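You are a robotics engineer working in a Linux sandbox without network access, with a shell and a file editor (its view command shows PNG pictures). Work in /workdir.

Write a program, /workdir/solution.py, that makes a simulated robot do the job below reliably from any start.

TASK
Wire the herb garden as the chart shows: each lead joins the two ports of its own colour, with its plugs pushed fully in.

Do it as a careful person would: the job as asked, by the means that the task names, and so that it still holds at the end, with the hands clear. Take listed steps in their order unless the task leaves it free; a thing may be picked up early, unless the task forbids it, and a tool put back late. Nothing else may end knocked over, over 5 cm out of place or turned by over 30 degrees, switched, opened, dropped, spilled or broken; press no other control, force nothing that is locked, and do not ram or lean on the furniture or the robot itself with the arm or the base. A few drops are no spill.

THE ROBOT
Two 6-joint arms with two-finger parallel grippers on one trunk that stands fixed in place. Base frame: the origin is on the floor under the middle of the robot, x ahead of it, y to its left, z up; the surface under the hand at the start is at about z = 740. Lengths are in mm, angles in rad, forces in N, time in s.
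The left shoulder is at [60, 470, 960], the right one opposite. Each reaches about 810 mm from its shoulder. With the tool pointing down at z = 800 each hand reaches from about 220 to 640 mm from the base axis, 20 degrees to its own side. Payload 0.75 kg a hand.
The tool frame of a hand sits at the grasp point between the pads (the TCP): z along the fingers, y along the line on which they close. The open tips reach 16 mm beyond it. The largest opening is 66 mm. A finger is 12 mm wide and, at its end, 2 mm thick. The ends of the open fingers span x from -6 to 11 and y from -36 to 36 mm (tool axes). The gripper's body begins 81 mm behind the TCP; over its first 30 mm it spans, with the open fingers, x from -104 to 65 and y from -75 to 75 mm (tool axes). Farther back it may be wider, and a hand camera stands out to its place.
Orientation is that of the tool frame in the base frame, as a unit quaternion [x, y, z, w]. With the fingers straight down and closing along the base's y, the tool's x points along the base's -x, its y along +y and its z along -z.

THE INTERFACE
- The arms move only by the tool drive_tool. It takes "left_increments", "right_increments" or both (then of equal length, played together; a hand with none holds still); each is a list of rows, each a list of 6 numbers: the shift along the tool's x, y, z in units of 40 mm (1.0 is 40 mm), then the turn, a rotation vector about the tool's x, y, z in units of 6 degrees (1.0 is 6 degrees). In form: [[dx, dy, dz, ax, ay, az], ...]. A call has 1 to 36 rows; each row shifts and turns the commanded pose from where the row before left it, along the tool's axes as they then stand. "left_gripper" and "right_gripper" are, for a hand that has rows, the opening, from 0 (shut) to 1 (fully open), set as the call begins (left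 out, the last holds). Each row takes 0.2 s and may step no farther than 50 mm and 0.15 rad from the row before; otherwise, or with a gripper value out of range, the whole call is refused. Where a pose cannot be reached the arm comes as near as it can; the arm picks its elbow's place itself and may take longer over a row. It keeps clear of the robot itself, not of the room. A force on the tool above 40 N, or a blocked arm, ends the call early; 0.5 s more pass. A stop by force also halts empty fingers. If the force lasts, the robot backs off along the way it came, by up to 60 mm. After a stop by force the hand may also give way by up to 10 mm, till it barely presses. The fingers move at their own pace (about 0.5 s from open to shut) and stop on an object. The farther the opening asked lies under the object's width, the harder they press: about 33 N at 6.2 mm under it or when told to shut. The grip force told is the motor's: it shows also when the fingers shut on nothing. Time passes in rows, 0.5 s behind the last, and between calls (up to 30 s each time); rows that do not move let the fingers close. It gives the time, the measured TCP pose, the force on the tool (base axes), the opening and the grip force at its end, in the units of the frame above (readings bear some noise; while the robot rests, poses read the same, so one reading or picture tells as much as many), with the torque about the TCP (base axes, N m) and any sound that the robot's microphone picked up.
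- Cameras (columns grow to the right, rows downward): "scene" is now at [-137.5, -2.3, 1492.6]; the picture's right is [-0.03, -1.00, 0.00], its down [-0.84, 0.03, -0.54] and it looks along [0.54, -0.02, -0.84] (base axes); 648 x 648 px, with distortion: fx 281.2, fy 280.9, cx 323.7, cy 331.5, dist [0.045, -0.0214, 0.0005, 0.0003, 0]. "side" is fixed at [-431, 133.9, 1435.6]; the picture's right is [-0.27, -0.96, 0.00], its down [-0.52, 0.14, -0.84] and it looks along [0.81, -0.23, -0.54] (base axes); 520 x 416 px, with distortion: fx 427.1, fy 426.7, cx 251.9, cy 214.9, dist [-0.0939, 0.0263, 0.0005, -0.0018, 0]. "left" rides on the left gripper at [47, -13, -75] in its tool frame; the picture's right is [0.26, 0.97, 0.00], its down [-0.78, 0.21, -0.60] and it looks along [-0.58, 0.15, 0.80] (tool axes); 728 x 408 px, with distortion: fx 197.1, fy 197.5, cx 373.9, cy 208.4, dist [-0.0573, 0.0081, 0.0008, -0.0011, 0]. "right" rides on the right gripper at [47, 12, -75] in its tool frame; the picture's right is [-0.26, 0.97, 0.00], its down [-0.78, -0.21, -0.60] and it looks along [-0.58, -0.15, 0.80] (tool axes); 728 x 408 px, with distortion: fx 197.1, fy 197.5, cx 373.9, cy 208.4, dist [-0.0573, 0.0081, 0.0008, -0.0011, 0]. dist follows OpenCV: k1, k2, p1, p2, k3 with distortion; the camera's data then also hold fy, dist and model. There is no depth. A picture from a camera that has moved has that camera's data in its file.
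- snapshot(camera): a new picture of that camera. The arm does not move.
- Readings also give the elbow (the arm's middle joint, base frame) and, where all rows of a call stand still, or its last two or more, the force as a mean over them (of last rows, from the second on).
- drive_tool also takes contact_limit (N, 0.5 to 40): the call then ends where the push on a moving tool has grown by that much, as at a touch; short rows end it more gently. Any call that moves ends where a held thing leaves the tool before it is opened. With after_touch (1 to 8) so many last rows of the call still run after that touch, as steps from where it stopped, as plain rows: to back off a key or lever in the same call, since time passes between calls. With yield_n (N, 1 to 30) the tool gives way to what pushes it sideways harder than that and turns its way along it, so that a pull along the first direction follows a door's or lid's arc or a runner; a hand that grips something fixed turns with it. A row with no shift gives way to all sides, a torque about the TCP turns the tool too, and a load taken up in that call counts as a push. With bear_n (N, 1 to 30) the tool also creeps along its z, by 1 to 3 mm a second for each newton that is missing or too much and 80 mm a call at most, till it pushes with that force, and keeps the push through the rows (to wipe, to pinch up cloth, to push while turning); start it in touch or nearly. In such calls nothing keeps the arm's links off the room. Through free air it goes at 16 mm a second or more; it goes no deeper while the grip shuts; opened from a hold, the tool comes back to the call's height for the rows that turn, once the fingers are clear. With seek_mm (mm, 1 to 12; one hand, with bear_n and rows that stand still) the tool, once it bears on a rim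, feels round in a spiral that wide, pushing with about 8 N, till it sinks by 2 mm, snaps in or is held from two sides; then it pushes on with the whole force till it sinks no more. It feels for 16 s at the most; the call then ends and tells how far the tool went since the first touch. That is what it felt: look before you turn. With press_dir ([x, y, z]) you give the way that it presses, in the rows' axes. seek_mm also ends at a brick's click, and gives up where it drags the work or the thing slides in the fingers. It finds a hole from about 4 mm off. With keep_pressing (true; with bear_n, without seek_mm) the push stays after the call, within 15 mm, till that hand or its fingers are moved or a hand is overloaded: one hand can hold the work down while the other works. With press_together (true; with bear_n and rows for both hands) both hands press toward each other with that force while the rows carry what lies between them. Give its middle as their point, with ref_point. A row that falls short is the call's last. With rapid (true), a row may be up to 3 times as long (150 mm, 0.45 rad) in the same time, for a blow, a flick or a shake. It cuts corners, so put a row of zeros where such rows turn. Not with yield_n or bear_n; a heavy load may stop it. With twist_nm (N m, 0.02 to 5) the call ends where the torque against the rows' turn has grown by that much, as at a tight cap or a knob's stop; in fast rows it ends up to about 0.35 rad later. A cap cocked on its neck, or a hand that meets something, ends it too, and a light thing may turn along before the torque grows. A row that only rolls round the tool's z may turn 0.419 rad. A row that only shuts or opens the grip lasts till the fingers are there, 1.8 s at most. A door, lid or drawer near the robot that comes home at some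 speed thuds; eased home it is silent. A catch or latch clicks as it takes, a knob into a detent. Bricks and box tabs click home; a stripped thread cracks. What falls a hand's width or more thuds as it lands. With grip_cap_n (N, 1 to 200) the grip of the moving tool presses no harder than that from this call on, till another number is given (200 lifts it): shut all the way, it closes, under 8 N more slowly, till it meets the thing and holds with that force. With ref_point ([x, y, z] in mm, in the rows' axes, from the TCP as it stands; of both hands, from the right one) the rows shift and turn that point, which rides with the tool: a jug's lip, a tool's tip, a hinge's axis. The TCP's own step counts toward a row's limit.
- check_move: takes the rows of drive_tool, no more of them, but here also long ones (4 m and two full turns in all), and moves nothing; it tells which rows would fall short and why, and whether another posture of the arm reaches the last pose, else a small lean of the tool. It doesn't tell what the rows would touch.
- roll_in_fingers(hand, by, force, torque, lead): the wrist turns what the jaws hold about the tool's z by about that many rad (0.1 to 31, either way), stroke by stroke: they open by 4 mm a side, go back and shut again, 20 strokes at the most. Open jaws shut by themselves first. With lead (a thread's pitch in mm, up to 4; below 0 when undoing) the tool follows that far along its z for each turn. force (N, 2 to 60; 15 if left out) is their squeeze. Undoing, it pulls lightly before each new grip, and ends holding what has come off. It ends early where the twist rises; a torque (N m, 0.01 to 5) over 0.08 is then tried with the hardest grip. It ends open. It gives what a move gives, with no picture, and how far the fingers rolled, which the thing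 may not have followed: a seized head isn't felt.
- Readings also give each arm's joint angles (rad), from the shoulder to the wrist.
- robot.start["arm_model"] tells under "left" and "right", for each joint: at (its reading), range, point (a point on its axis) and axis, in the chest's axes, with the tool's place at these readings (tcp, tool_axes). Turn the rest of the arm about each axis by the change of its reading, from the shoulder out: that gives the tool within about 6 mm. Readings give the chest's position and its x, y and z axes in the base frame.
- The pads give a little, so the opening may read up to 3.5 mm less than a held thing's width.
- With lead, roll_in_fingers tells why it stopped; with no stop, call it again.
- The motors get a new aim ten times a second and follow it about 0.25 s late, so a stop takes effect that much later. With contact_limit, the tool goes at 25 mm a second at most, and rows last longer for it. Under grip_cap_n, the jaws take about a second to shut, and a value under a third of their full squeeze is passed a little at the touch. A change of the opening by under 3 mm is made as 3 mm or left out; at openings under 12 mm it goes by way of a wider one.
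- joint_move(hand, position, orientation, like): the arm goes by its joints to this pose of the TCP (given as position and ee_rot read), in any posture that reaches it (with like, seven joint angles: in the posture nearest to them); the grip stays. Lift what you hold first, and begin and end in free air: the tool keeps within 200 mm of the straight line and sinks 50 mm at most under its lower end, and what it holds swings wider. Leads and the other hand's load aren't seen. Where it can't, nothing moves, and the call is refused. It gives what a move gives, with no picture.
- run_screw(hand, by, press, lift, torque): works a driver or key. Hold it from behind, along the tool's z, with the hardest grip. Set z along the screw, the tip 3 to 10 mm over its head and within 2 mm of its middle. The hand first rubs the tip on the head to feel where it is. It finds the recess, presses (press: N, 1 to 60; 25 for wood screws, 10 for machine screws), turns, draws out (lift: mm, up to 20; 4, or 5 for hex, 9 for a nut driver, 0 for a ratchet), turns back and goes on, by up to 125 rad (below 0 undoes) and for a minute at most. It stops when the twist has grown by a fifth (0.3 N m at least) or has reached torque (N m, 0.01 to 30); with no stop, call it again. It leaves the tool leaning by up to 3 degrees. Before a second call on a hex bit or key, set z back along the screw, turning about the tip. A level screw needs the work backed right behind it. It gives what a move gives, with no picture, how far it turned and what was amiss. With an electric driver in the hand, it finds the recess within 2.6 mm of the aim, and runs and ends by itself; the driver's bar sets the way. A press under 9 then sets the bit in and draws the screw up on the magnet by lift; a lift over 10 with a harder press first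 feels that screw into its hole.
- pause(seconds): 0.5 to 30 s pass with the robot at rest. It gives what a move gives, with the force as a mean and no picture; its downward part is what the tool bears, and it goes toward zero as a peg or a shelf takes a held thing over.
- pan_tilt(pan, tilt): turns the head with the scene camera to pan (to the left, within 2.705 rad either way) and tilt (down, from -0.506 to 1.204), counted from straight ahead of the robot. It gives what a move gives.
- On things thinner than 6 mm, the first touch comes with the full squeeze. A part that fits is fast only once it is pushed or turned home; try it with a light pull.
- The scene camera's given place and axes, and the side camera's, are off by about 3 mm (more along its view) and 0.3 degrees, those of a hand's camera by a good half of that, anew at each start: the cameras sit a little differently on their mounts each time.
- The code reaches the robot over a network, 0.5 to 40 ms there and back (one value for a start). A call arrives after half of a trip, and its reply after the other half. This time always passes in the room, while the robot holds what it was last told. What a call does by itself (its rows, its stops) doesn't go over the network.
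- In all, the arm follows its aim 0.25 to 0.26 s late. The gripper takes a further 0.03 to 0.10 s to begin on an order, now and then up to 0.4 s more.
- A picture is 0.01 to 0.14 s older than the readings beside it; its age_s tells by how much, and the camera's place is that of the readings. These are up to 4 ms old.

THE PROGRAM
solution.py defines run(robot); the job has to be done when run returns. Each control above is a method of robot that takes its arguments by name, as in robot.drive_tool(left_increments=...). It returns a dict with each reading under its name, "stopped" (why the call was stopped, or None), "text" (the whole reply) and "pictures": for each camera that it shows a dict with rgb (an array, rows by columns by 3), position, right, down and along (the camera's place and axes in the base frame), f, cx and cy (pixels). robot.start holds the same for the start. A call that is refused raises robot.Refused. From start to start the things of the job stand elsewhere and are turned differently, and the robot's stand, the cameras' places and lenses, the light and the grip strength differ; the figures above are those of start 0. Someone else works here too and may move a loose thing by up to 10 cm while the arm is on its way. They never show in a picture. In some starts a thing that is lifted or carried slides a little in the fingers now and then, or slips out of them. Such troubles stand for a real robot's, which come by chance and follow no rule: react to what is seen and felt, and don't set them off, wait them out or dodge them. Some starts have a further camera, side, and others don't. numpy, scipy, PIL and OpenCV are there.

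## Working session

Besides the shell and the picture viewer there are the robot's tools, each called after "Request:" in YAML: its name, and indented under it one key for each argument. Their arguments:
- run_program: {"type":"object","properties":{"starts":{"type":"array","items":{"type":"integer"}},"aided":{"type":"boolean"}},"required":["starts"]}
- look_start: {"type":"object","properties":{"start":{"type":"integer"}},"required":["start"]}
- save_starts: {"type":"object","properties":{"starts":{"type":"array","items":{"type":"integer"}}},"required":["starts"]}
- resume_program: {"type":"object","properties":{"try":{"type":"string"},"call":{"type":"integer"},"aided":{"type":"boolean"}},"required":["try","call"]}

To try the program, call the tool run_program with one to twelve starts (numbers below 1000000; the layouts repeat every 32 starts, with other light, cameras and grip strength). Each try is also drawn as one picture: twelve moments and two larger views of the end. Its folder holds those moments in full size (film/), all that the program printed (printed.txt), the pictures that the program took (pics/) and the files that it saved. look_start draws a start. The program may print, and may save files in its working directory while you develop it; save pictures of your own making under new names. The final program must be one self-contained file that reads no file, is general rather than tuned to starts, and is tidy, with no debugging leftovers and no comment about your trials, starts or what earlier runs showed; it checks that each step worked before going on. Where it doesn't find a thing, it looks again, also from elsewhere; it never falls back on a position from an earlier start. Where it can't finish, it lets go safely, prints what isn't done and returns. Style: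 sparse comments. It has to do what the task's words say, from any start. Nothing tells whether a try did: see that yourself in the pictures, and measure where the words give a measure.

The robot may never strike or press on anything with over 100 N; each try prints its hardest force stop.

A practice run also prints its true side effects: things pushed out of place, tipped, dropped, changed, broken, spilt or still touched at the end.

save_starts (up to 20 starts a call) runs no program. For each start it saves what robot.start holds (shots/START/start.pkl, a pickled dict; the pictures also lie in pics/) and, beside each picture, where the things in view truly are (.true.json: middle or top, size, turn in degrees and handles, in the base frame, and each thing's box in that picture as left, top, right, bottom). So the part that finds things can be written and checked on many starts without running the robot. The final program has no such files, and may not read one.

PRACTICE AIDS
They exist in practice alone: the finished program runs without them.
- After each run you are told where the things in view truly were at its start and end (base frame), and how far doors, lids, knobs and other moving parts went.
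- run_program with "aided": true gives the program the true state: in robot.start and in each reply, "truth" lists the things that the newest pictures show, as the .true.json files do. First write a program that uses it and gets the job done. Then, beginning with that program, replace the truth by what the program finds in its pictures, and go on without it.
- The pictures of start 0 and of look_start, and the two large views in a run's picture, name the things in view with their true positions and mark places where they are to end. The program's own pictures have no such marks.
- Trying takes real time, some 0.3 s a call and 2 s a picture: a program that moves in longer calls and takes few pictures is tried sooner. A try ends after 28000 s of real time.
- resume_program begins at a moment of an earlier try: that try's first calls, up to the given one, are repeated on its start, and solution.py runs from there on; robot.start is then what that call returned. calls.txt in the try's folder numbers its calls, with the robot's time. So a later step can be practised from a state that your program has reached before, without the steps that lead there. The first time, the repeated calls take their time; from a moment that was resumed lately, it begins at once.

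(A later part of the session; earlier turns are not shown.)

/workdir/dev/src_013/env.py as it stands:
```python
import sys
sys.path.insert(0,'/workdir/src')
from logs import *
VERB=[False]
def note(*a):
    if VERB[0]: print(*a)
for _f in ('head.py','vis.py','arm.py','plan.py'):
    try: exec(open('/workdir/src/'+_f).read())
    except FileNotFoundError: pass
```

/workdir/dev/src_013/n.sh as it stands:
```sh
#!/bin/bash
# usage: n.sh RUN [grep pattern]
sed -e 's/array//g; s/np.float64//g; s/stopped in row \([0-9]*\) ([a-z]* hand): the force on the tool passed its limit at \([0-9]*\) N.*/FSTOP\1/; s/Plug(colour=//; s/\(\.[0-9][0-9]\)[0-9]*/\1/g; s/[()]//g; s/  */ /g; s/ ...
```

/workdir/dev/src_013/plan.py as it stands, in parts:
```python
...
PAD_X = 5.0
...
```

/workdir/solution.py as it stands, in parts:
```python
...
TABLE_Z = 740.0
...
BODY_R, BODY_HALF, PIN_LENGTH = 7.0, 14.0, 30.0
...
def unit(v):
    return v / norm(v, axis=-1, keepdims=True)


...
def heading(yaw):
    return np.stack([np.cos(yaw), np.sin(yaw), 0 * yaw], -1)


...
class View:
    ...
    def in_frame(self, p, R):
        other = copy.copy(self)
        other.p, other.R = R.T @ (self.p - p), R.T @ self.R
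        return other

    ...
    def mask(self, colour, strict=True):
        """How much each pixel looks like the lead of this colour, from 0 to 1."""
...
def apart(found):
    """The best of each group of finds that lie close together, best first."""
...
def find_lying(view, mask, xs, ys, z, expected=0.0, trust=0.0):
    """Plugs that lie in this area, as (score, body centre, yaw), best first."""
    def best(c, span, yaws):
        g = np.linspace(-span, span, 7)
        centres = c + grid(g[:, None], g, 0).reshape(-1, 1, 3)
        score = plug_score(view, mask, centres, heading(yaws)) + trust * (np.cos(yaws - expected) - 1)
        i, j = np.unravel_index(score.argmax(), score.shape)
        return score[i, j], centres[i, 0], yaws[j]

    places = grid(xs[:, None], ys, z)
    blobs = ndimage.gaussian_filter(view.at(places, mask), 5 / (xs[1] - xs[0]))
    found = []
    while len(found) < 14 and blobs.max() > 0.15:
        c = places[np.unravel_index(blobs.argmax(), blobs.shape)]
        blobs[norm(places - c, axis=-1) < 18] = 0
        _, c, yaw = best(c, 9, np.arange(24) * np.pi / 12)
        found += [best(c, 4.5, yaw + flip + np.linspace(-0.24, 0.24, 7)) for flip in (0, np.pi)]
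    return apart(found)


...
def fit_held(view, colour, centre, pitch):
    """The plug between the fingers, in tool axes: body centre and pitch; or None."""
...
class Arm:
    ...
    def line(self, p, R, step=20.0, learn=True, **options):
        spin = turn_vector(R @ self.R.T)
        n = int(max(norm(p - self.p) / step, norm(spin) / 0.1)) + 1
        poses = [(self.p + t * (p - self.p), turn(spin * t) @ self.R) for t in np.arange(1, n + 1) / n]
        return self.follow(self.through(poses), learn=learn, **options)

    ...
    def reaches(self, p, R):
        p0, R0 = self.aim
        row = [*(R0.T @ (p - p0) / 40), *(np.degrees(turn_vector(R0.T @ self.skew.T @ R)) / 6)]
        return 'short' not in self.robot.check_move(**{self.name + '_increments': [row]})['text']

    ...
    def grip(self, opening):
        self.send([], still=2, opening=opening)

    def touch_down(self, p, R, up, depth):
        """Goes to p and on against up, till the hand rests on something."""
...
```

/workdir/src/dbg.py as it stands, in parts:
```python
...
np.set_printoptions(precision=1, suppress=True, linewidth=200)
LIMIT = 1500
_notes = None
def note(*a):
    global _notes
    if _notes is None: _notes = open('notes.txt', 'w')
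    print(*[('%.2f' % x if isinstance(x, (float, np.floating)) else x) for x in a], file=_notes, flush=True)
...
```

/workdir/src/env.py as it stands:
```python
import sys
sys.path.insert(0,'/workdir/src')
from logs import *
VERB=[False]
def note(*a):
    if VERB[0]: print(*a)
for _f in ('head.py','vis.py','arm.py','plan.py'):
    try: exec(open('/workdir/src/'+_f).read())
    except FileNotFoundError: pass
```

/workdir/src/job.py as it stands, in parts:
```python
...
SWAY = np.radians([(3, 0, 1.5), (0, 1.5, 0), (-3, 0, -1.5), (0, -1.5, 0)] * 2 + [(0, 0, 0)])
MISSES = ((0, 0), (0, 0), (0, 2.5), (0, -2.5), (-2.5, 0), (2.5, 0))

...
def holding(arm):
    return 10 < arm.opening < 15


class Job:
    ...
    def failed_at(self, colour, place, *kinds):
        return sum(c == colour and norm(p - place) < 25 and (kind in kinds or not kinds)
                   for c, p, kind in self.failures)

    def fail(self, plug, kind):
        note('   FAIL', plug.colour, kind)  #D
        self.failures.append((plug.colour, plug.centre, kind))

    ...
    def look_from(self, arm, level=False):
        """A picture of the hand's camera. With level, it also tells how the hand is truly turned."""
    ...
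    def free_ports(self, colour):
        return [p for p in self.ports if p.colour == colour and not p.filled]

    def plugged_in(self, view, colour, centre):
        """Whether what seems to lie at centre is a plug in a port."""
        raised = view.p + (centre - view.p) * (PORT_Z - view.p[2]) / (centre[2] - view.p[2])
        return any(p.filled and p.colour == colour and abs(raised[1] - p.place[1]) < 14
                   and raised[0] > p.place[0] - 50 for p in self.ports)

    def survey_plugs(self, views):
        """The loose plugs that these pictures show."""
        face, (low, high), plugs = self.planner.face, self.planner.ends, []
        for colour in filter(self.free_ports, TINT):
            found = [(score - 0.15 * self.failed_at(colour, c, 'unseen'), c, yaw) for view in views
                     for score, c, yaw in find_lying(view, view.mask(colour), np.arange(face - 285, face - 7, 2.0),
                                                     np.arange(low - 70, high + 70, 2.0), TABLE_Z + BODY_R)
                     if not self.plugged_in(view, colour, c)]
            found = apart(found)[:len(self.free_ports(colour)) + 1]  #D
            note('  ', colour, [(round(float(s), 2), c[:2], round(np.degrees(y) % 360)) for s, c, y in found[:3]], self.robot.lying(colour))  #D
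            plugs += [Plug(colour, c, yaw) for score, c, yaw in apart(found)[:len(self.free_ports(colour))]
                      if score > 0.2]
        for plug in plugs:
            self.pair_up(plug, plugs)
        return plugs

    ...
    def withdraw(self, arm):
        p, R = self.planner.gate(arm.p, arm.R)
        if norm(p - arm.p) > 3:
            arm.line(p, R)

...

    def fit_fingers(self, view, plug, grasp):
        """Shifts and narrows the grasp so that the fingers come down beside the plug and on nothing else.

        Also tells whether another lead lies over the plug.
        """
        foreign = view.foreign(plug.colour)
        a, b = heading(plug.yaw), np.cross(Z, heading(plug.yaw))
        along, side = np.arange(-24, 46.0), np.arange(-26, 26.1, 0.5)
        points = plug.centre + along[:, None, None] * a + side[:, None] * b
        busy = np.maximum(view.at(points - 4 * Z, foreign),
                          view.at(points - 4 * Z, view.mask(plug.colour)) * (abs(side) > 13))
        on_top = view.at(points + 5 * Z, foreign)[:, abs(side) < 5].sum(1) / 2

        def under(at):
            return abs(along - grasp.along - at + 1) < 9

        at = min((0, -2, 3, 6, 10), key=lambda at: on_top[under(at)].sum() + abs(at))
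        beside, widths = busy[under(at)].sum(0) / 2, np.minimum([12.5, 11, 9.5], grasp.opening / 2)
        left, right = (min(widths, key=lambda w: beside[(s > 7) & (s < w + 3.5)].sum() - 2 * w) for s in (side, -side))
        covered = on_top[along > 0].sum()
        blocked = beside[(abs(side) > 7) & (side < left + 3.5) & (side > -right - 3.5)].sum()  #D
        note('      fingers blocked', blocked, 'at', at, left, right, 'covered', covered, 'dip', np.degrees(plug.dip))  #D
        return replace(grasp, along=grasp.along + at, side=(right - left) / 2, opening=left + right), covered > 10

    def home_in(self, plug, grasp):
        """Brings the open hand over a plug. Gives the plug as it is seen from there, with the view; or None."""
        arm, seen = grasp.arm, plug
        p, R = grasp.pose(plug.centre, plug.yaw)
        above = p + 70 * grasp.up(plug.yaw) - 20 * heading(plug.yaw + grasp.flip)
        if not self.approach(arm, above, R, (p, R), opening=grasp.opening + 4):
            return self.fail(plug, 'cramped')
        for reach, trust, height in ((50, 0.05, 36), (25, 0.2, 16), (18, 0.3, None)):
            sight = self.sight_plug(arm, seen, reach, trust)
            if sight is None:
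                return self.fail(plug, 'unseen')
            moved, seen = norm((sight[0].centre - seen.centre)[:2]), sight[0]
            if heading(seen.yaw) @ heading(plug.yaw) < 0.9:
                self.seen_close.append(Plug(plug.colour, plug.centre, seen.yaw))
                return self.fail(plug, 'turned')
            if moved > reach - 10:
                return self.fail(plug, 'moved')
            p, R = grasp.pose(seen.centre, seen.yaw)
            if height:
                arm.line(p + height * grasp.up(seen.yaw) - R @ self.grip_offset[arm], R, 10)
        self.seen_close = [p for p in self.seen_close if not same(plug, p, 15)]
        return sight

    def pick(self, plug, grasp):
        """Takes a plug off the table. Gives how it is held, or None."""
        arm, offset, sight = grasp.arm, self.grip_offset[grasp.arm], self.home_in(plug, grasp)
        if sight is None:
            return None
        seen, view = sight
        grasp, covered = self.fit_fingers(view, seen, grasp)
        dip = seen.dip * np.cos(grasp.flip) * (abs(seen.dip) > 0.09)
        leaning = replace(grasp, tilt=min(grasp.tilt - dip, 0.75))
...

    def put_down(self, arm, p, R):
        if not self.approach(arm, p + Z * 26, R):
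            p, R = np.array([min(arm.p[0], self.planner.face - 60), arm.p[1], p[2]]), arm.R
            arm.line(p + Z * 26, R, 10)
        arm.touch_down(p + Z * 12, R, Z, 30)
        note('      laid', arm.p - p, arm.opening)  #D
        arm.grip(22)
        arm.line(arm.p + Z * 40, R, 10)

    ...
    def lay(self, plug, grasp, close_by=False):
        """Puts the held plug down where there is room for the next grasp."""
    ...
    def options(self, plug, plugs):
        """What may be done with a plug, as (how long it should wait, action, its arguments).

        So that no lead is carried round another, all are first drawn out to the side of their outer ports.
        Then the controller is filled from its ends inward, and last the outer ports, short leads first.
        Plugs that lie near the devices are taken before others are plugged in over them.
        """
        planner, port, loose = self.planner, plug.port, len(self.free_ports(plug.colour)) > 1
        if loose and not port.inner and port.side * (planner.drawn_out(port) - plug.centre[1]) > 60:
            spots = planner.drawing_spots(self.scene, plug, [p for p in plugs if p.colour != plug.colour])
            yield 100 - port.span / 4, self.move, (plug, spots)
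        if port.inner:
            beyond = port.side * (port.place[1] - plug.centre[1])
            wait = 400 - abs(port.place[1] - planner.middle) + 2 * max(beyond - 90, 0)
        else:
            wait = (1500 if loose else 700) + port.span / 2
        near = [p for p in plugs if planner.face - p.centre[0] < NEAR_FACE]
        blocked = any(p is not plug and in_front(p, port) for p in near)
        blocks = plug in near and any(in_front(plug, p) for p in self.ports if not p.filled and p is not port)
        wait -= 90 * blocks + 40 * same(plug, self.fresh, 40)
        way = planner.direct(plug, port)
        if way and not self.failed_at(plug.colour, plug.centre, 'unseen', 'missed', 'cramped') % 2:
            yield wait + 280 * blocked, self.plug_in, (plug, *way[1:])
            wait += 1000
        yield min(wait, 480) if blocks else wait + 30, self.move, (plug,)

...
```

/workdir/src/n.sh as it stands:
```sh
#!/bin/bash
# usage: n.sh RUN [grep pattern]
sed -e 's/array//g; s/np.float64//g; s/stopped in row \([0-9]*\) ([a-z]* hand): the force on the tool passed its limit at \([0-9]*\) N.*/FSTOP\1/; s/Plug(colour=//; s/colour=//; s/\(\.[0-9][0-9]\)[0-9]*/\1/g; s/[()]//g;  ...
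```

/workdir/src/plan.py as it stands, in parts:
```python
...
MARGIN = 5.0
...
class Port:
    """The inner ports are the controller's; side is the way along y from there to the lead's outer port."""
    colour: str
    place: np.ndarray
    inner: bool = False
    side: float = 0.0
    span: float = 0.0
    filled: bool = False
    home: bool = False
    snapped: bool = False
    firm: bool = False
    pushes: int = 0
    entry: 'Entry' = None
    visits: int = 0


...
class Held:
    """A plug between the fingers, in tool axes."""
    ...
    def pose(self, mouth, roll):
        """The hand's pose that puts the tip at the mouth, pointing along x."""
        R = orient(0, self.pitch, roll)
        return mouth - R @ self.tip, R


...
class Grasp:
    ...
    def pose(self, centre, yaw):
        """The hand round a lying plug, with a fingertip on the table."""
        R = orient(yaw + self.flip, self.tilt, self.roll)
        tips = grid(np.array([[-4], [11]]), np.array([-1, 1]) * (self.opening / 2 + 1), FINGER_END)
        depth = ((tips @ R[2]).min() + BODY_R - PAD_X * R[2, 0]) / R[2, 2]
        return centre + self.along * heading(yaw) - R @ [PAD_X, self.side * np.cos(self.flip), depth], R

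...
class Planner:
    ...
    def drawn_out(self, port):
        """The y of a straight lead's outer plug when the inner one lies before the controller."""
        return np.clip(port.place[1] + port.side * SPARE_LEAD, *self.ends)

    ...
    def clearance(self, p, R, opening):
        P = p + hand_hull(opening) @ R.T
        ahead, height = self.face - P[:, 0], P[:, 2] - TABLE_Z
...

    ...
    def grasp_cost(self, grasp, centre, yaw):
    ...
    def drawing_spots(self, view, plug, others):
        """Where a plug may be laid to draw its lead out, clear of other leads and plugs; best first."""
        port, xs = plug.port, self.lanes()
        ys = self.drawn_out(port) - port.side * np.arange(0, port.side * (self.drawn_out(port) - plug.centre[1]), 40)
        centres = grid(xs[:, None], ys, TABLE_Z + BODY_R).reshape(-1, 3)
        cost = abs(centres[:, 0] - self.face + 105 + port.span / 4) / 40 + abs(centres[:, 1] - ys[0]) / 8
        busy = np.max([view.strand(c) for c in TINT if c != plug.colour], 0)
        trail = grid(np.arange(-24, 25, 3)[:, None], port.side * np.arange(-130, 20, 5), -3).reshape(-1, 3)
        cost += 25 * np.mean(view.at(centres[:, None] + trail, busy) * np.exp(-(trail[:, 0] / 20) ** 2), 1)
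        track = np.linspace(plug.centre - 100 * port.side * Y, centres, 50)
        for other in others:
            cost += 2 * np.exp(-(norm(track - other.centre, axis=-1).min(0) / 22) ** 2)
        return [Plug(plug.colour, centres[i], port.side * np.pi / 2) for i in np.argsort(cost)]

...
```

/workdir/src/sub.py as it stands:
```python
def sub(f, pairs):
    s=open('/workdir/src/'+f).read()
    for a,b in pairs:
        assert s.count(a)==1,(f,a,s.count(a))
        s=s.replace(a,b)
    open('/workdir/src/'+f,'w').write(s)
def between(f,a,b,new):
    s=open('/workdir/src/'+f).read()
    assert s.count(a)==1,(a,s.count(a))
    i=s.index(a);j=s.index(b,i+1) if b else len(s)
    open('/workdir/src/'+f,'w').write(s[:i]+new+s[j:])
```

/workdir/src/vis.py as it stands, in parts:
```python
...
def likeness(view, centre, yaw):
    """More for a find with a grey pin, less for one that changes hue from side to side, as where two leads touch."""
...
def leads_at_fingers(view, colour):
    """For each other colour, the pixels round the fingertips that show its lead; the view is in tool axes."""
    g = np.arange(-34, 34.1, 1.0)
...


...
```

```bash
cd /workdir/src; python3 - <<'E'
from sub import *
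sub('plan.py',[
("    side: float = 0.0\n    opening","    opening"),
("R @ [PAD_X, self.side * np.cos(self.flip), depth], R","R @ [PAD_X, 0, depth], R"),
("""        cost = abs(centres[:, 0] - self.face + 105 + port.span / 4) / 40 + abs(centres[:, 1] - ys[0]) / 8
""","""        nested = self.face - 105 - port.span / 4
        cost = abs(centres - [plug.centre[0], ys[0], 0]) @ [1 / 50, 1 / 8, 0] + abs(centres[:, 0] - nested) / 100
"""),
("""        track = np.linspace(plug.centre - 100 * port.side * Y, centres, 50)
""","""        back = np.arange(0, 451, 10.0)[:, None, None]
        track = centres - back * port.side * Y + np.clip(back / 250 - 0.8, 0, 1) * (plug.centre - centres) * X
"""),
])
between('job.py','    def fit_fingers(','    def home_in(','''    def fit_fingers(self, view, plug, grasp):
        """Fits the grasp to the leads round the plug.

        Gives the grasp, how to nudge the plug away from a lead at its flank (None if there is none),
        and whether a lead lies over it.
        """
        foreign = view.foreign(plug.colour)
        a, b = heading(plug.yaw), np.cross(Z, heading(plug.yaw))
        along, side = np.arange(-24, 46.0), np.arange(-26, 26.1, 0.5)
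        points = plug.centre + along[:, None, None] * a + side[:, None] * b
        busy = np.maximum(view.at(points - 4 * Z, foreign) * (abs(side) > 6),
                          view.at(points - 4 * Z, view.mask(plug.colour)) * (abs(side) > 13))
        on_top = view.at(points + 5 * Z, foreign)[:, abs(side) < 5].sum(1) / 2

        def under(at):
            return abs(along - grasp.along - at + 1) < 9

        at = min((0, -2, 3, 6, 10), key=lambda at: on_top[under(at)].sum() + abs(at))
        beside, nudge = busy[under(at)].sum(0) / 2, None
        if beside[abs(side) < 16].sum() > 6:
            shifts = [0] + [d for d in (-4, 4, -8, 8) if np.sign(d) * b @ grasp.up(plug.yaw) < 0.2
                            and self.planner.clearance(*grasp.pose(plug.centre + d * b, plug.yaw), NARROW) > MARGIN]
            nudge = b * min(shifts, key=lambda d: beside[abs(side - d) < 13].sum() + abs(d))
        covered = on_top[along > 0].sum()
        note('      fingers blocked', beside[abs(side) < 16].sum(), 'at', at, 'nudge', nudge, 'covered', covered, 'dip', np.degrees(plug.dip))  #D
        return replace(grasp, along=grasp.along + at), nudge, covered > 10

''')
between('job.py','    def pick(','    def put_down(self, arm, p, R)','''    def close_on(self, plug, grasp, nudge):
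        """Brings the fingertips down to the table round a plug that was seen from just above it, and shuts them."""
        arm, offset, up = grasp.arm, self.grip_offset[grasp.arm], grasp.up(plug.yaw)
        p, R = grasp.pose(plug.centre, plug.yaw)
        p, centre = p - R @ offset, plug.centre
        arm.line(p + 10 * up, R, 3, opening=grasp.opening)
        if nudge is not None:
            arm.line(p + 6 * up, R, 2, learn=False)
            arm.grip(NARROW)
            p, centre = p + nudge, centre + nudge
            arm.line(p + 6 * up, R, 2, learn=False)
        arm.touch_down(p + 6 * up, R, up, 9 if plug.dip > 0.14 else 15)
        note('      touch', R.T @ (arm.p - p), arm.force)  #D
        if abs(grasp.roll) > 0.2 and nudge is None:
            arm.grip(NARROW)
            arm.touch_down(arm.p, R, Z, 6)
            note('      touch', R.T @ (arm.p - p), arm.force)  #D
        centre = arm.R.T @ (centre - arm.p) * [1, 0, 1] + offset
        arm.grip(0)
        note('      shut', arm.opening, centre)  #D
        return centre

    def caught_another(self, arm, view, colour):
        """Whether another lead has come up with the held plug: it stays in the picture as the hand moves aside."""
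        before = leads_at_fingers(view, colour)
        note('      leads', before.sum())  #D
        if before.sum() < 40:
            return False
        aside = unit(arm.R[:, 1] * [1, 1, 0])
        arm.line(arm.p + np.copysign(28, aside[0] * (self.planner.face - 150 - arm.p[0])) * aside, arm.R, 10)
        staying = before & leads_at_fingers(self.look_from(arm).in_frame(arm.p, arm.R), colour)
        note('      staying', staying.sum())  #D
        return staying.sum() > 40

    def pick(self, plug, grasp):
        """Takes a plug off the table. Gives how it is held, or None."""
        arm, sight = grasp.arm, self.home_in(plug, grasp)
        if sight is None:
            return None
        seen, view = sight
        grasp, nudge, covered = self.fit_fingers(view, seen, grasp)
        dip = seen.dip * np.cos(grasp.flip) * (abs(seen.dip) > 0.09)
        leaning = replace(grasp, tilt=min(grasp.tilt - dip, 0.75))
        if dip and self.planner.grasp_cost(leaning, plug.centre, plug.yaw) < 45:
            grasp = leaning
        (p, R), up = grasp.pose(seen.centre, seen.yaw), grasp.up(seen.yaw)
        if not arm.reaches(p, R):
            return self.fail(plug, 'cramped')
        held = Held(self.close_on(seen, grasp, nudge), grasp.tilt + dip)
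        if not holding(arm):
            arm.grip(grasp.opening)
            arm.line(arm.p + 40 * up, R, 10)
            return self.fail(plug, 'missed')
        if covered:
            arm.line(arm.p + 6 * up, R, 6)
            arm.line(arm.p - 45 * heading(seen.yaw) + 4 * up, R, 10)
        arm.line(arm.p + 40 * up, R, 10)
        self.withdraw(arm)
        if not holding(arm):
            return self.fail(plug, 'slipped')
        view = self.look_from(arm).in_frame(arm.p, arm.R)
        if not (grasp.flip or self.grip_offset[arm].any()):
            fit = fit_held(view, plug.colour, held.centre, held.pitch)
            self.grip_offset[arm] = np.clip(fit[0], -3, 3) * Y if fit else np.zeros(3)
            note('      offset', self.grip_offset[arm])  #D
        tangles = sum(c == plug.colour and kind == 'tangled' for c, _, kind in self.failures)
        if tangles < 3 and self.caught_another(arm, view, plug.colour):
            self.fail(plug, 'tangled')
            return self.lay(plug, grasp, close_by=True)
        return held

''')
sub('job.py',[
("MISSES = (","NARROW = 17.0  # an opening that just clears a plug\nMISSES = ("),
("""            found = [(score - 0.15 * self.failed_at(colour, c, 'unseen'), c, yaw) for view in views
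                     for score, c, yaw in find_lying(view, view.mask(colour), np.arange(face - 285, face - 7, 2.0),
                                                     np.arange(low - 70, high + 70, 2.0), TABLE_Z + BODY_R)
                     if not self.plugged_in(view, colour, c)]
""","""            found = []
            for view in views:
                for score, c, yaw in find_lying(view, view.mask(colour), xs, ys, TABLE_Z + BODY_R):
                    score -= 0.15 * self.failed_at(colour, c, 'unseen')
                    if score > 0.2 and not self.plugged_in(view, colour, c):
                        found.append((score + likeness(view, c, yaw), c, yaw))
"""),
("""        face, (low, high), plugs = self.planner.face, self.planner.ends, []
""","""        face, (low, high), plugs = self.planner.face, self.planner.ends, []
        xs, ys = np.arange(face - 285, face - 7, 2.0), np.arange(low - 70, high + 70, 2.0)
"""),
("""for score, c, yaw in apart(found)[:len(self.free_ports(colour))]
                      if score > 0.2]""","""for _, c, yaw in apart(found)[:len(self.free_ports(colour))]]"""),
("""        if loose and not port.inner and port.side * (planner.drawn_out(port) - plug.centre[1]) > 60:
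""","""        outer = loose and not port.inner and port.side * np.sin(plug.yaw) > 0
        if outer and port.side * (planner.drawn_out(port) - plug.centre[1]) > 60:
"""),
])
sub('dbg.py',[('LIMIT = 1500','LIMIT = 2400')])
E
sh mk; cat t12.py; python3 -m pyflakes ../solution.py 2>&1 | head
```

```text
from env import *
exec(open('job.py').read())
np.set_printoptions(precision=0,suppress=True)
import time
for st in map(int,sys.argv[1:]):
    S=pickle.load(open(f'/workdir/shots/{st}/start.pkl','rb'))
    class Fake:
        start=S;time=0
        def lying(s,c): return ''
    job=Job(Fake())
    job.scene=v=View(S['pictures']['scene']);v.balance(500)
    job.ports=[Port(*f) for f in find_ports(v,2*list(HUE),np.arange(380,680,2.0))[1]];job.planner=P=Planner(job.arms,job.ports)
    t=time.time();plugs=job.survey_plugs([v]);out=[]
    for w,act,args in sorted([o for p in plugs for o in job.options(p,plugs)],key=lambda o:o[0])[:5]:
        p=args[0]
        if len(args)==2:
            g=P.any_grasp(p,[],args[1][0])
            s=g and next((s for s in args[1] if P.grasp_cost(replace(g,roll=0.),s.centre,s.yaw)<45),None)
            out.append(f"{p.colour[:3]} {P.face-p.centre[0]:.0f},{p.centre[1]:.0f} "+(f"{g.arm.name[0]}{np.degrees(g.tilt):.0f}/{np.degrees(g.roll):.0f}{'F' if g.flip else ''}" if g else 'NONE')+(f">{P.face-s.centre[0]:.0f},{s.centre[1]-P.drawn_out(p.port):.0f}" if s else '>NONE'))
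        else: out.append(p.colour[:3]+' '+act.__name__)
    print(st,P.face,len(plugs),' | '.join(out),round(time.time()-t))
python3.13: No module named pyflakes
```

```bash
cd /workdir/src; ls /workdir/shots | tr '\n' ' '; python3 t12.py 0 1 2 3 4 5 2>&1 | cut -c1-200
```

```text
0 1 10 100 101 102 103 104 105 106 107 108 109 11 110 111 112 113 114 115 116 117 118 119 12 13 14 15 16 17 18 19 2 20 21 22 23 24 25 26 27 28 29 3 30 31 4 5 6 7 8 9 0 446.0 10 ora 209,-370 r15/-10>186,0 | red 77,220 l15/0>102,0 | blu 77,-446 r15/0>102,0 | yel 32,-50 l15/-26>108,0 | gre 141,-286 r15/0>156,0 1
1 558.0 10 ora 143,-340 r15/0>148,0 | red 115,356 l15/0>118,0 | blu 99,-528 r15/0>100,0 | yel 115,83 l15/0>154,0 | gre 155,-206 r15/0>178,0 1
2 514.0 10 ora 210,-282 r15/0>190,0 | red 79,311 l15/0>100,0 | blu 129,-502 r15/0>172,0 | yel 121,60 l15/0>124,0 | gre 143,-114 r15/0>166,0 1
3 558.0 10 ora 220,-360 r15/0>190,0 | red 161,256 l15/0>166,0 | blu 130,-480 r15/0>184,0 | yel 101,6 l-15/0>100,0 | gre 128,-124 r15/0>172,0 1
4 510.0 10 ora 151,-373 r15/0>148,0 | red 138,313 l15/0>136,0 | blu 189,-422 r15/0>190,0 | yel 103,138 l15/0>100,0 | gre 141,-178 r15/0>130,0 1
5 514.0 10 ora 158,-392 r15/0>172,0 | red 66,291 l0/-10>100,0 | blu 47,-421 r15/18>100,0 | yel 111,125 l15/0>106,0 | gre 149,-124 r15/0>190,0 1
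```

Request:
run_program:
  starts: [192,193,194,195,196,197,198,199]
  aided: true

```text
start 192: the program ran to its end; ended at 1031 s after 746 calls; force stops 0; side effects: none; picture: runs/023_start192/film.png
truly, at the start (base frame, mm): red lead middle [387.0, -70.0, 743.0]; red plug middle [376.0, 230.0, 747.0], turned 1.0 degrees; red plug middle [385.0, -369.0, 747.0], turned 175.0 degrees; yellow lead middle [341.0, -231.0, 745.0]; yellow plug middle [426.0, -44.0, 747.0], turned 142.0 degrees; yellow plug middle [332.0, -440.0, 747.0], turned 7.0 degrees; green lead middle [332.0, -101.0, 745.0]; green plug middle [339.0, 96.0, 747.0], turned 10.0 degrees; green plug middle [311.0, -297.0, 747.0], turned -178.0 degrees; blue lead middle [329.0, -175.0, 743.0]; blue plug middle [286.0, 108.0, 747.0], turned 8.0 degrees; blue plug middle [377.0, -458.0, 747.0], turned -172.0 degrees; orange lead middle [250.0, -66.0, 743.0]; orange plug middle [253.0, 250.0, 747.0], turned 0.0 degrees; orange plug middle [245.0, -382.0, 747.0], turned 179.0 degrees; wiring chart middle [690.0, 299.0, 865.0], turned -61.0 degrees
truly, at the end (base frame, mm): red lead middle [308.0, 46.0, 757.0]; red plug middle [451.0, 200.0, 782.0], turned -88.0 degrees; red plug middle [451.0, -108.0, 782.0], turned 92.0 degrees; yellow lead middle [339.0, 1.0, 760.0]; yellow plug middle [451.0, 65.0, 782.0], turned -90.0 degrees; yellow plug middle [451.0, -66.0, 782.0], turned -91.0 degrees; green lead middle [344.0, -290.0, 762.0]; green plug middle [451.0, -234.0, 782.0], turned 89.0 degrees; green plug middle [451.0, -340.0, 782.0], turned -93.0 degrees; blue lead middle [318.0, -307.0, 758.0]; blue plug middle [451.0, -150.0, 782.0], turned 89.0 degrees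; blue plug middle [451.0, -430.0, 782.0], turned 92.0 degrees; orange lead middle [303.0, -361.0, 757.0]; orange plug middle [451.0, -192.0, 782.0], turned -89.0 degrees; orange plug middle [451.0, -530.0, 782.0], turned -89.0 degrees

start 193: the program ran to its end; ended at 1034 s after 757 calls; force stops 5, the hardest at 40 N; side effects: none; picture: runs/023_start193/film.png
truly, at the start (base frame, mm): red lead middle [474.0, 64.0, 743.0]; red plug middle [436.0, 363.0, 747.0], turned 8.0 degrees; red plug middle [511.0, -235.0, 747.0], turned -173.0 degrees; yellow lead middle [447.0, -119.0, 744.0]; yellow plug middle [438.0, 94.0, 747.0], turned 3.0 degrees; yellow plug middle [455.0, -331.0, 747.0], turned -178.0 degrees; green lead middle [421.0, -20.0, 744.0]; green plug middle [435.0, 179.0, 747.0], turned 175.0 degrees; green plug middle [398.0, -219.0, 747.0], turned -18.0 degrees; blue lead middle [418.0, -255.0, 743.0]; blue plug middle [370.0, 26.0, 747.0], turned 7.0 degrees; blue plug middle [459.0, -538.0, 747.0], turned -171.0 degrees; orange lead middle [393.0, -41.0, 744.0]; orange plug middle [367.0, 273.0, 747.0], turned 5.0 degrees; orange plug middle [415.0, -356.0, 747.0], turned -177.0 degrees
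truly, at the end (base frame, mm): red lead middle [408.0, 149.0, 757.0]; red plug middle [551.0, 300.0, 782.0], turned -8.0 degrees; red plug middle [551.0, -8.0, 782.0], turned 91.0 degrees; yellow lead middle [436.0, 99.0, 763.0]; yellow plug middle [551.0, 165.0, 782.0], turned -90.0 degrees; yellow plug middle [551.0, 34.0, 782.0], turned -90.0 degrees; green lead middle [443.0, -189.0, 765.0]; green plug middle [551.0, -134.0, 782.0], turned 89.0 degrees; green plug middle [551.0, -240.0, 782.0], turned 92.0 degrees; blue lead middle [441.0, -215.0, 754.0]; blue plug middle [551.0, -50.0, 782.0], turned 89.0 degrees; blue plug middle [551.0, -330.0, 782.0], turned -91.0 degrees; orange lead middle [419.0, -278.0, 757.0]; orange plug middle [551.0, -92.0, 782.0], turned 88.0 degrees; orange plug middle [551.0, -430.0, 782.0], turned 91.0 degrees

start 194: the program ran to its end; ended at 1032 s after 742 calls; force stops 5, the hardest at 40 N; side effects: none; picture: runs/023_start194/film.png
truly, at the start (base frame, mm): red lead middle [447.0, 16.0, 743.0]; red plug middle [428.0, 317.0, 747.0], turned 4.0 degrees; red plug middle [464.0, -284.0, 747.0], turned -177.0 degrees; yellow lead middle [386.0, -143.0, 744.0]; yellow plug middle [387.0, 70.0, 747.0], turned 0.0 degrees; yellow plug middle [384.0, -355.0, 747.0], turned 179.0 degrees; green lead middle [350.0, 76.0, 744.0]; green plug middle [337.0, 275.0, 747.0], turned -177.0 degrees; green plug middle [365.0, -124.0, 747.0], turned 5.0 degrees; blue lead middle [352.0, -219.0, 743.0]; blue plug middle [325.0, 67.0, 747.0], turned 6.0 degrees; blue plug middle [378.0, -504.0, 747.0], turned -175.0 degrees; orange lead middle [288.0, 26.0, 743.0]; orange plug middle [275.0, 342.0,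 747.0], turned 3.0 degrees; orange plug middle [299.0, -290.0, 747.0], turned -178.0 degrees
truly, at the end (base frame, mm): red lead middle [358.0, 147.0, 757.0]; red plug middle [501.0, 300.0, 782.0], turned -83.0 degrees; red plug middle [501.0, -8.0, 782.0], turned 90.0 degrees; yellow lead middle [389.0, 101.0, 762.0]; yellow plug middle [501.0, 165.0, 782.0], turned 89.0 degrees; yellow plug middle [501.0, 34.0, 782.0], turned 91.0 degrees; green lead middle [394.0, -189.0, 762.0]; green plug middle [501.0, -134.0, 782.0], turned 89.0 degrees; green plug middle [501.0, -240.0, 782.0], turned -92.0 degrees; blue lead middle [367.0, -205.0, 757.0]; blue plug middle [501.0, -50.0, 782.0], turned 90.0 degrees; blue plug middle [501.0, -330.0, 782.0], turned 90.0 degrees; orange lead middle [353.0, -259.0, 756.0]; orange plug middle [501.0, -92.0, 782.0], turned 89.0 degrees; orange plug middle [501.0, -430.0, 782.0], turned 91.0 degrees

start 195: the program ran to its end; ended at 1190 s after 884 calls; force stops 17, the hardest at 40 N; side effects: none; picture: runs/023_start195/film.png
truly, at the start (base frame, mm): red lead middle [448.0, -29.0, 743.0]; red plug middle [392.0, 267.0, 747.0], turned 8.0 degrees; red plug middle [510.0, -324.0, 747.0], turned -171.0 degrees; yellow lead middle [436.0, -195.0, 744.0]; yellow plug middle [455.0, 17.0, 747.0], turned -4.0 degrees; yellow plug middle [416.0, -406.0, 747.0], turned 174.0 degrees; green lead middle [425.0, 66.0, 747.0]; green plug middle [438.0, 266.0, 747.0], turned 176.0 degrees; green plug middle [427.0, -134.0, 747.0], turned 1.0 degrees; blue lead middle [470.0, -213.0, 744.0]; blue plug middle [508.0, 65.0, 747.0], turned -171.0 degrees; blue plug middle [422.0, -491.0, 747.0],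 turned -9.0 degrees; orange lead middle [337.0, -56.0, 743.0]; orange plug middle [336.0, 260.0, 747.0], turned 0.0 degrees; orange plug middle [335.0, -372.0, 747.0], turned 179.0 degrees
truly, at the end (base frame, mm): red lead middle [408.0, 97.0, 758.0]; red plug middle [551.0, 250.0, 782.0], turned -90.0 degrees; red plug middle [551.0, -58.0, 782.0], turned -90.0 degrees; yellow lead middle [439.0, 51.0, 762.0]; yellow plug middle [551.0, 115.0, 782.0], turned -91.0 degrees; yellow plug middle [551.0, -16.0, 782.0], turned 90.0 degrees; green lead middle [444.0, -239.0, 762.0]; green plug middle [551.0, -184.0, 782.0], turned 89.0 degrees; green plug middle [551.0, -290.0, 782.0], turned -91.0 degrees; blue lead middle [420.0, -264.0, 758.0]; blue plug middle [551.0, -100.0, 782.0], turned 89.0 degrees; blue plug middle [551.0, -380.0, 782.0], turned 96.0 degrees; orange lead middle [403.0, -309.0, 756.0]; orange plug middle [551.0, -142.0, 782.0], turned 89.0 degrees; orange plug middle [551.0, -480.0, 782.0], turned -90.0 degrees

start 196: the program ran to its end; ended at 1042 s after 758 calls; force stops 1, the hardest at 40 N; side effects: none; picture: runs/023_start196/film.png
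truly, at the start (base frame, mm): red lead middle [412.0, 21.0, 743.0]; red plug middle [367.0, 319.0, 747.0], turned 9.0 degrees; red plug middle [455.0, -277.0, 747.0], turned -172.0 degrees; yellow lead middle [398.0, -68.0, 744.0]; yellow plug middle [404.0, 144.0, 747.0], turned -4.0 degrees; yellow plug middle [395.0, -281.0, 747.0], turned 178.0 degrees; green lead middle [362.0, 10.0, 744.0]; green plug middle [363.0, 210.0, 747.0], turned 179.0 degrees; green plug middle [363.0, -190.0, 747.0], turned 1.0 degrees; blue lead middle [314.0, -147.0, 743.0]; blue plug middle [311.0, 140.0, 747.0], turned 1.0 degrees; blue plug middle [316.0, -434.0, 747.0], turned 180.0 degrees; orange lead middle [343.0, -69.0, 743.0]; orange plug middle [329.0, 247.0, 747.0], turned 3.0 degrees; orange plug middle [355.0, -384.0, 747.0], turned -178.0 degrees
truly, at the end (base frame, mm): red lead middle [358.0, 150.0, 756.0]; red plug middle [501.0, 300.0, 782.0], turned 90.0 degrees; red plug middle [501.0, -8.0, 782.0], turned 90.0 degrees; yellow lead middle [389.0, 102.0, 762.0]; yellow plug middle [501.0, 165.0, 782.0], turned 89.0 degrees; yellow plug middle [501.0, 34.0, 782.0], turned 91.0 degrees; green lead middle [393.0, -189.0, 763.0]; green plug middle [501.0, -134.0, 782.0], turned 89.0 degrees; green plug middle [501.0, -240.0, 782.0], turned -90.0 degrees; blue lead middle [362.0, -189.0, 759.0]; blue plug middle [501.0, -50.0, 782.0], turned 89.0 degrees; blue plug middle [501.0, -330.0, 782.0], turned 92.0 degrees; orange lead middle [355.0, -273.0, 756.0]; orange plug middle [501.0, -92.0, 782.0], turned 89.0 degrees; orange plug middle [501.0, -430.0, 782.0], turned 90.0 degrees

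start 197: the program ran to its end; ended at 1209 s after 897 calls; force stops 1, the hardest at 40 N; side effects: none; picture: runs/023_start197/film.png
truly, at the start (base frame, mm): red lead middle [424.0, -5.0, 744.0]; red plug middle [441.0, 295.0, 747.0], turned 179.0 degrees; red plug middle [372.0, -301.0, 747.0], turned -15.0 degrees; yellow lead middle [400.0, -80.0, 745.0]; yellow plug middle [397.0, 132.0, 747.0], turned 1.0 degrees; yellow plug middle [397.0, -292.0, 747.0], turned 179.0 degrees; green lead middle [368.0, 61.0, 745.0]; green plug middle [369.0, 258.0, 747.0], turned -171.0 degrees; green plug middle [359.0, -136.0, 747.0], turned 8.0 degrees; blue lead middle [416.0, -151.0, 743.0]; blue plug middle [340.0, 124.0, 747.0], turned 9.0 degrees; blue plug middle [457.0, -432.0, 747.0], turned 178.0 degrees; orange lead middle [338.0, -88.0, 743.0]; orange plug middle [332.0, 228.0, 747.0], turned -1.0 degrees; orange plug middle [347.0, -405.0, 747.0], turned -176.0 degrees
truly, at the end (base frame, mm): red lead middle [358.0, 147.0, 757.0]; red plug middle [501.0, 300.0, 782.0], turned -89.0 degrees; red plug middle [501.0, -8.0, 782.0], turned 91.0 degrees; yellow lead middle [389.0, 101.0, 761.0]; yellow plug middle [501.0, 165.0, 782.0], turned -90.0 degrees; yellow plug middle [501.0, 34.0, 782.0], turned 91.0 degrees; green lead middle [394.0, -190.0, 762.0]; green plug middle [501.0, -134.0, 782.0], turned -88.0 degrees; green plug middle [501.0, -240.0, 782.0], turned -92.0 degrees; blue lead middle [366.0, -205.0, 757.0]; blue plug middle [501.0, -50.0, 782.0], turned 88.0 degrees; blue plug middle [501.0, -330.0, 782.0], turned -95.0 degrees; orange lead middle [353.0, -259.0, 756.0]; orange plug middle [501.0, -92.0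, 782.0], turned 89.0 degrees; orange plug middle [501.0, -430.0, 782.0], turned 99.0 degrees

start 198: the program ran to its end; ended at 1149 s after 820 calls; force stops 0; side effects: none; picture: runs/023_start198/film.png
truly, at the start (base frame, mm): red lead middle [477.0, 13.0, 743.0]; red plug middle [478.0, 314.0, 747.0], turned 0.0 degrees; red plug middle [474.0, -288.0, 747.0], turned 179.0 degrees; yellow lead middle [438.0, -185.0, 744.0]; yellow plug middle [451.0, 27.0, 747.0], turned -3.0 degrees; yellow plug middle [423.0, -397.0, 747.0], turned 176.0 degrees; green lead middle [414.0, 24.0, 744.0]; green plug middle [459.0, 219.0, 747.0], turned 166.0 degrees; green plug middle [351.0, -165.0, 747.0], turned -28.0 degrees; blue lead middle [373.0, -155.0, 743.0]; blue plug middle [383.0, 132.0, 747.0], turned -1.0 degrees; blue plug middle [362.0, -442.0, 747.0], turned 177.0 degrees; orange lead middle [316.0, -48.0, 743.0]; orange plug middle [351.0, 266.0, 747.0], turned -6.0 degrees; orange plug middle [280.0, -362.0, 747.0], turned 173.0 degrees
truly, at the end (base frame, mm): red lead middle [359.0, 108.0, 758.0]; red plug middle [501.0, 250.0, 782.0], turned -90.0 degrees; red plug middle [501.0, -58.0, 782.0], turned -91.0 degrees; yellow lead middle [388.0, 49.0, 764.0]; yellow plug middle [501.0, 115.0, 782.0], turned -89.0 degrees; yellow plug middle [501.0, -16.0, 782.0], turned 92.0 degrees; green lead middle [394.0, -240.0, 762.0]; green plug middle [501.0, -184.0, 782.0], turned 89.0 degrees; green plug middle [501.0, -290.0, 782.0], turned -94.0 degrees; blue lead middle [367.0, -257.0, 759.0]; blue plug middle [501.0, -100.0, 782.0], turned -88.0 degrees; blue plug middle [501.0, -380.0, 782.0], turned 100.0 degrees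; orange lead middle [353.0, -310.0, 757.0]; orange plug middle [501.0, -142.0, 782.0], turned 89.0 degrees; orange plug middle [501.0, -480.0, 782.0], turned -89.0 degrees

start 199: the program ran to its end; ended at 1125 s after 835 calls; force stops 3, the hardest at 40 N; side effects: none; picture: runs/023_start199/film.png
truly, at the start (base frame, mm): red lead middle [452.0, -63.0, 743.0]; red plug middle [453.0, 238.0, 747.0], turned 0.0 degrees; red plug middle [448.0, -364.0, 747.0], turned 179.0 degrees; yellow lead middle [405.0, -191.0, 744.0]; yellow plug middle [421.0, 20.0, 747.0], turned 171.0 degrees; yellow plug middle [408.0, -404.0, 747.0], turned 2.0 degrees; green lead middle [388.0, -80.0, 744.0]; green plug middle [403.0, 119.0, 747.0], turned 173.0 degrees; green plug middle [375.0, -280.0, 747.0], turned -4.0 degrees; blue lead middle [335.0, -175.0, 743.0]; blue plug middle [344.0, 110.0, 747.0], turned -7.0 degrees; blue plug middle [346.0, -462.0, 747.0], turned 180.0 degrees; orange lead middle [357.0, -50.0, 743.0]; orange plug middle [346.0, 266.0, 747.0], turned 2.0 degrees; orange plug middle [360.0, -364.0, 747.0], turned 177.0 degrees
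truly, at the end (base frame, mm): red lead middle [374.0, 30.0, 759.0]; red plug middle [501.0, 200.0, 782.0], turned 90.0 degrees; red plug middle [501.0, -108.0, 782.0], turned 90.0 degrees; yellow lead middle [393.0, 15.0, 763.0]; yellow plug middle [501.0, 65.0, 782.0], turned -90.0 degrees; yellow plug middle [501.0, -66.0, 782.0], turned -90.0 degrees; green lead middle [394.0, -290.0, 763.0]; green plug middle [501.0, -234.0, 782.0], turned 90.0 degrees; green plug middle [501.0, -340.0, 782.0], turned 92.0 degrees; blue lead middle [367.0, -304.0, 758.0]; blue plug middle [501.0, -150.0, 782.0], turned -88.0 degrees; blue plug middle [501.0, -430.0, 782.0], turned -96.0 degrees; orange lead middle [353.0, -363.0, 756.0]; orange plug middle [501.0, -192.0, 782.0], turned 89.0 degrees; orange plug middle [501.0, -530.0, 782.0], turned -90.0 degrees
```

```bash
cd /workdir/src; for s in 192 193 194 195 196 197 198 199; do echo "== $s $(cat /workdir/runs/023_start$s/printed.txt | head -3)"; W=110 ./n.sh 023_start$s 'MOVE|FAIL|SEARCH|TROUBLE|VISIT|REFUSED|RESULT.*False|nudge \[|staying|offset' | tr '\n' '|' | sed 's/fingers blocked/fb/g; s/covered/cv/g' | cut -c1-1100; echo; done; cat f1.py
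```

```text
== 192 
 offset [0. -3. 0.]| offset [0. -0.9 0. ]| staying 0| fb 69.82 at 0 nudge [8. -0.3 -0. ] cv 0.00 dip 0.33| staying 0|

== 193 
 fb 50.36 at 0 nudge [-8. 0.1 -0. ] cv 0.10 dip 4.92| offset [0. -2. 0.]| staying 0| offset [0. 1.2 0. ]| staying 0| fb 64.12 at 0 nudge [4. -0. -0.] cv 24.45 dip 5.15| fb 61.79 at 0 nudge [-3.9 1.1 -0. ] cv 0.00 dip 3.21| staying 0| fb 90.25 at 0 nudge [-3.9 -0.7 0. ] cv 0.00 dip -0.89| fb 56.44 at 0 nudge [4. 0.5 -0. ] cv 0.00 dip -1.42| staying 0| fb 59.57 at 0 nudge [3.9 -0.8 -0. ] cv 0.00 dip 3.15| staying 0| fb 23.29 at 0 nudge [0. -0. 0.] cv 0.00 dip -1.57|

== 194 
 offset [0. -2.7 0. ]| offset [0. -0. 0.]| staying 0| staying 0| fb 62.62 at 0 nudge [3.9 0.9 -0. ] cv 0.00 dip 2.04|

== 195 
 offset [0. -1.9 0. ]| offset [0. -1.1 0. ]| fb 78.24 at 0 nudge [3.9 -0.7 -0. ] cv 0.00 dip 5.24| FAIL yellow missed| fb 81.24 at 0 nudge [-3.9 0.7 -0. ] cv 0.00 dip 5.03| fb 62.08 at 0 nudge [3.9 -0.9 -0. ] cv 0.00 dip 0.94| staying 0| FAIL blue no entry|VISIT blue [560. -96. 782.] False| RESULT blue 19.95 False [531, -100, 781, 83, 91] t 311.80| fb 8.85 at 0 nudge [0. -0. 0.] cv 0.00 dip 1.63| staying 0|MOVE 'red' [461.5 -84. 747. ] 275 right [0. 0. 0.] None t 642.50| staying 0| RESULT red 1.00 False [551, -58, 782, 90, 90] t 745.30|

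== 196 
 offset [0. -1.8 0. ]| offset [0. -1.2 0. ]| fb 48.63 at 0 nudge [4. -0.2 -0. ] cv 0.00 dip 2.46| staying 0| fb 82.90 at 0 nudge [4. -0.1 0. ] cv 46.38 dip 4.26| staying 0| staying 0| staying 0| staying 0|

== 197 
 offset [0. -3. 0.]| offset [0. 0.3 0. ]| fb 39.60 at 0 nudge [8. -0.7 -0. ] cv 61.87 dip 5.86| staying 0| fb 38.83 at 0 nudge [4. -0.5 0. ] cv 0.00 dip 1.36| staying 0| fb 78.56 at 0 nudge [3.9 1.1 -0. ] cv 0.00 dip 4.48| staying 0| staying 11| fb 58.43 at 0 nudge [3.8 1.2 -0. ] cv 0.00 dip 1.43| staying 0|

== 198 
 offset [0. -0.8 0. ]| offset [0. 0.2 0. ]| fb 14.73 at 0 nudge [-8. 0.1 0. ] cv 23.60 dip 3.13| FAIL yellow missed| fb 31.33 at 0 nudge [-3.5 2. -0. ] cv 0.01 dip 8.00| staying 0| fb 52.59 at 0 nudge [-4. 0.3 0. ] cv 45.19 dip 3.61|MOVE 'red' [465. -96. 747.] 274 right [15. 18. 0.] None t 269.50| staying 0| staying 0| fb 66.23 at 0 nudge [7.8 1.8 -0. ] cv 0.00 dip -0.96| staying 0|

== 199 
 fb 58.96 at 0 nudge [4. -0.4 0. ] cv 0.00 dip 5.13| offset [0. -2. 0.]| offset [0. 1.2 0. ]| staying 0| staying 0| fb 55.91 at 0 nudge [8. -0.6 0. ] cv 28.40 dip 1.69| staying 0| fb 61.23 at 0 nudge [-7.3 -3.2 0. ] cv 0.00 dip 7.57| staying 0| staying 0|MOVE 'yellow' [371. -41.5 747. ] 270 left [15. 0. 0.] None t 437.20| fb 27.47 at 0 nudge [-4. -0.3 0. ] cv 0.00 dip -1.70| fb 94.75 at 0 nudge [-4. -0.1 0. ] cv 0.00 dip -0.26| staying 5| staying 0|

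from env import *
np.set_printoptions(precision=0,suppress=True)
for run in sys.argv[1:]:
    L=load(run);last={}
    for i,(n,k,r) in enumerate(L):
        if n=='drive_tool' and r.get('stopped') and 'force' in r['stopped']:
            h='left' if 'left_increments' in k else 'right'
            p=np.array(r[h+'_position']);rows=np.array(k[h+'_increments'])
            if norm(rows[:,:3]*40,axis=1).sum()>60: print(run,i,h,'from',last[h],'stop',p,np.array(r[h+'_force']),r['stopped'][:18],len(rows),'open',r[h+'_opening'],[l for l in r['text'].split('\n') if 'back' in l])
        for h in('left','right'):
            if h+'_position' in r: last[h]=np.array(r[h+'_position'])
```

```bash
cd /workdir/src; python3 f1.py 023_start193 023_start194 023_start195 023_start196 023_start197 023_start199 2>&1 | cut -c1-190 | head -50
```

```text
023_start193 242 left from [526. -16. 796.] stop [527. -17. 797.] [ 2. -4.  2.] stopped in row 1 ( 9 open 12.6 []
023_start193 244 left from [526. -17. 797.] stop [527. -17. 796.] [  4. -10.   2.] stopped in row 9 ( 9 open 12.6 []
023_start193 297 left from [528.  24. 796.] stop [528.  23. 796.] [ 4. -8.  4.] stopped in row 2 ( 9 open 12.6 []
023_start193 693 left from [533. 285. 796.] stop [533. 285. 795.] [ 1. -2.  5.] stopped in row 9 ( 9 open 12.6 []
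023_start193 696 left from [534. 285. 795.] stop [534. 285. 795.] [-4. -0.  2.] stopped in row 9 ( 9 open 12.6 []
023_start194 237 left from [485.  -5. 798.] stop [486.  -6. 798.] [ 6. -9.  5.] stopped in row 9 ( 9 open 12.4 []
023_start194 296 right from [ 497. -140.  791.] stop [ 497. -141.  791.] [3. 7. 4.] stopped in row 8 ( 9 open 12.6 []
023_start194 410 right from [493. -99. 790.] stop [ 493. -100.  790.] [-2. -1.  3.] stopped in row 4 ( 9 open 12.6 []
023_start194 462 right from [496. -59. 788.] stop [496. -59. 788.] [2. 5. 5.] stopped in row 4 ( 9 open 12.6 []
023_start194 624 right from [ 496. -335.  793.] stop [ 497. -335.  794.] [-6. -5. -2.] stopped in row 5 ( 9 open 12.6 []
023_start195 276 right from [ 544. -118.  790.] stop [ 545. -118.  789.] [-8. -7.  3.] stopped in row 9 ( 9 open 12.6 []
023_start195 349 left from [519. -22. 794.] stop [520. -22. 794.] [ 1. -2.  3.] stopped in row 9 ( 9 open 12.6 []
023_start195 356 left from [527. -21. 794.] stop [531. -22. 794.] [ 5. -9.  3.] stopped in row 9 ( 9 open 12.6 []
023_start195 358 left from [531. -22. 794.] stop [532. -22. 794.] [-0. -1.  3.] stopped in row 9 ( 9 open 12.6 []
023_start195 361 left from [532. -21. 794.] stop [533. -22. 794.] [ 3. -4.  2.] stopped in row 7 ( 9 open 12.6 []
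023_start195 413 right from [ 545. -201.  789.] stop [ 545. -200.  789.] [2. 3. 5.] stopped in row 9 ( 9 open 12.6 []
023_start195 416 right from [ 546. -201.  788.] stop [ 546. -201.  790.] [-7. -6. -1.] stopped in row 9 ( 9 open 12.6 []
023_start195 557 right from [547. -78. 788.] stop [546. -79. 788.] [-3. -3.  3.] stopped in row 9 ( 9 open 12.6 []
023_start195 559 right from [546. -79. 788.] stop [546. -78. 788.] [3. 4. 4.] stopped in row 8 ( 9 open 12.6 []
023_start195 576 right from [550. -80. 790.] stop [549. -80. 790.] [3. 5. 5.] stopped in row 4 ( 9 open 12.6 []
023_start195 579 right from [551. -80. 790.] stop [550. -80. 790.] [2. 6. 5.] stopped in row 4 ( 9 open 12.6 []
023_start195 582 right from [552. -80. 789.] stop [551. -79. 790.] [2. 5. 5.] stopped in row 8 ( 9 open 12.6 []
023_start195 585 right from [553. -80. 789.] stop [552. -79. 790.] [2. 5. 5.] stopped in row 4 ( 9 open 12.6 []
023_start195 588 right from [553. -80. 789.] stop [553. -80. 790.] [0. 2. 3.] stopped in row 9 ( 9 open 12.6 []
023_start195 593 right from [554. -80. 789.] stop [553. -79. 790.] [4. 5. 4.] stopped in row 4 ( 9 open 12.2 []
023_start195 647 right from [ 543. -306.  788.] stop [ 543. -306.  789.] [-5. -3. -3.] stopped in row 9 ( 9 open 12.6 []
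023_start195 873 right from [ 549. -484.  796.] stop [ 549. -485.  796.] [-0. -1.  3.] stopped in row 9 ( 9 open 12.6 []
023_start196 243 left from [495.  -5. 798.] stop [495.  -5. 798.] [ 4. -9.  4.] stopped in row 2 ( 9 open 12.6 []
023_start197 490 left from [482.  -8. 796.] stop [482.  -9. 796.] [-3.  3.  1.] stopped in row 9 ( 9 open 12.7 []
023_start199 654 left from [490.  82. 793.] stop [490.  81. 792.] [-2.  2.  2.] stopped in row 9 ( 9 open 12.9 []
023_start199 656 left from [490.  81. 792.] stop [490.  81. 792.] [ 4. -7.  5.] stopped in row 6 ( 9 open 12.9 []
023_start199 658 left from [489.  81. 792.] stop [491.  81. 792.] [ 2. -3.  2.] stopped in row 9 ( 9 open 12.9 []
```

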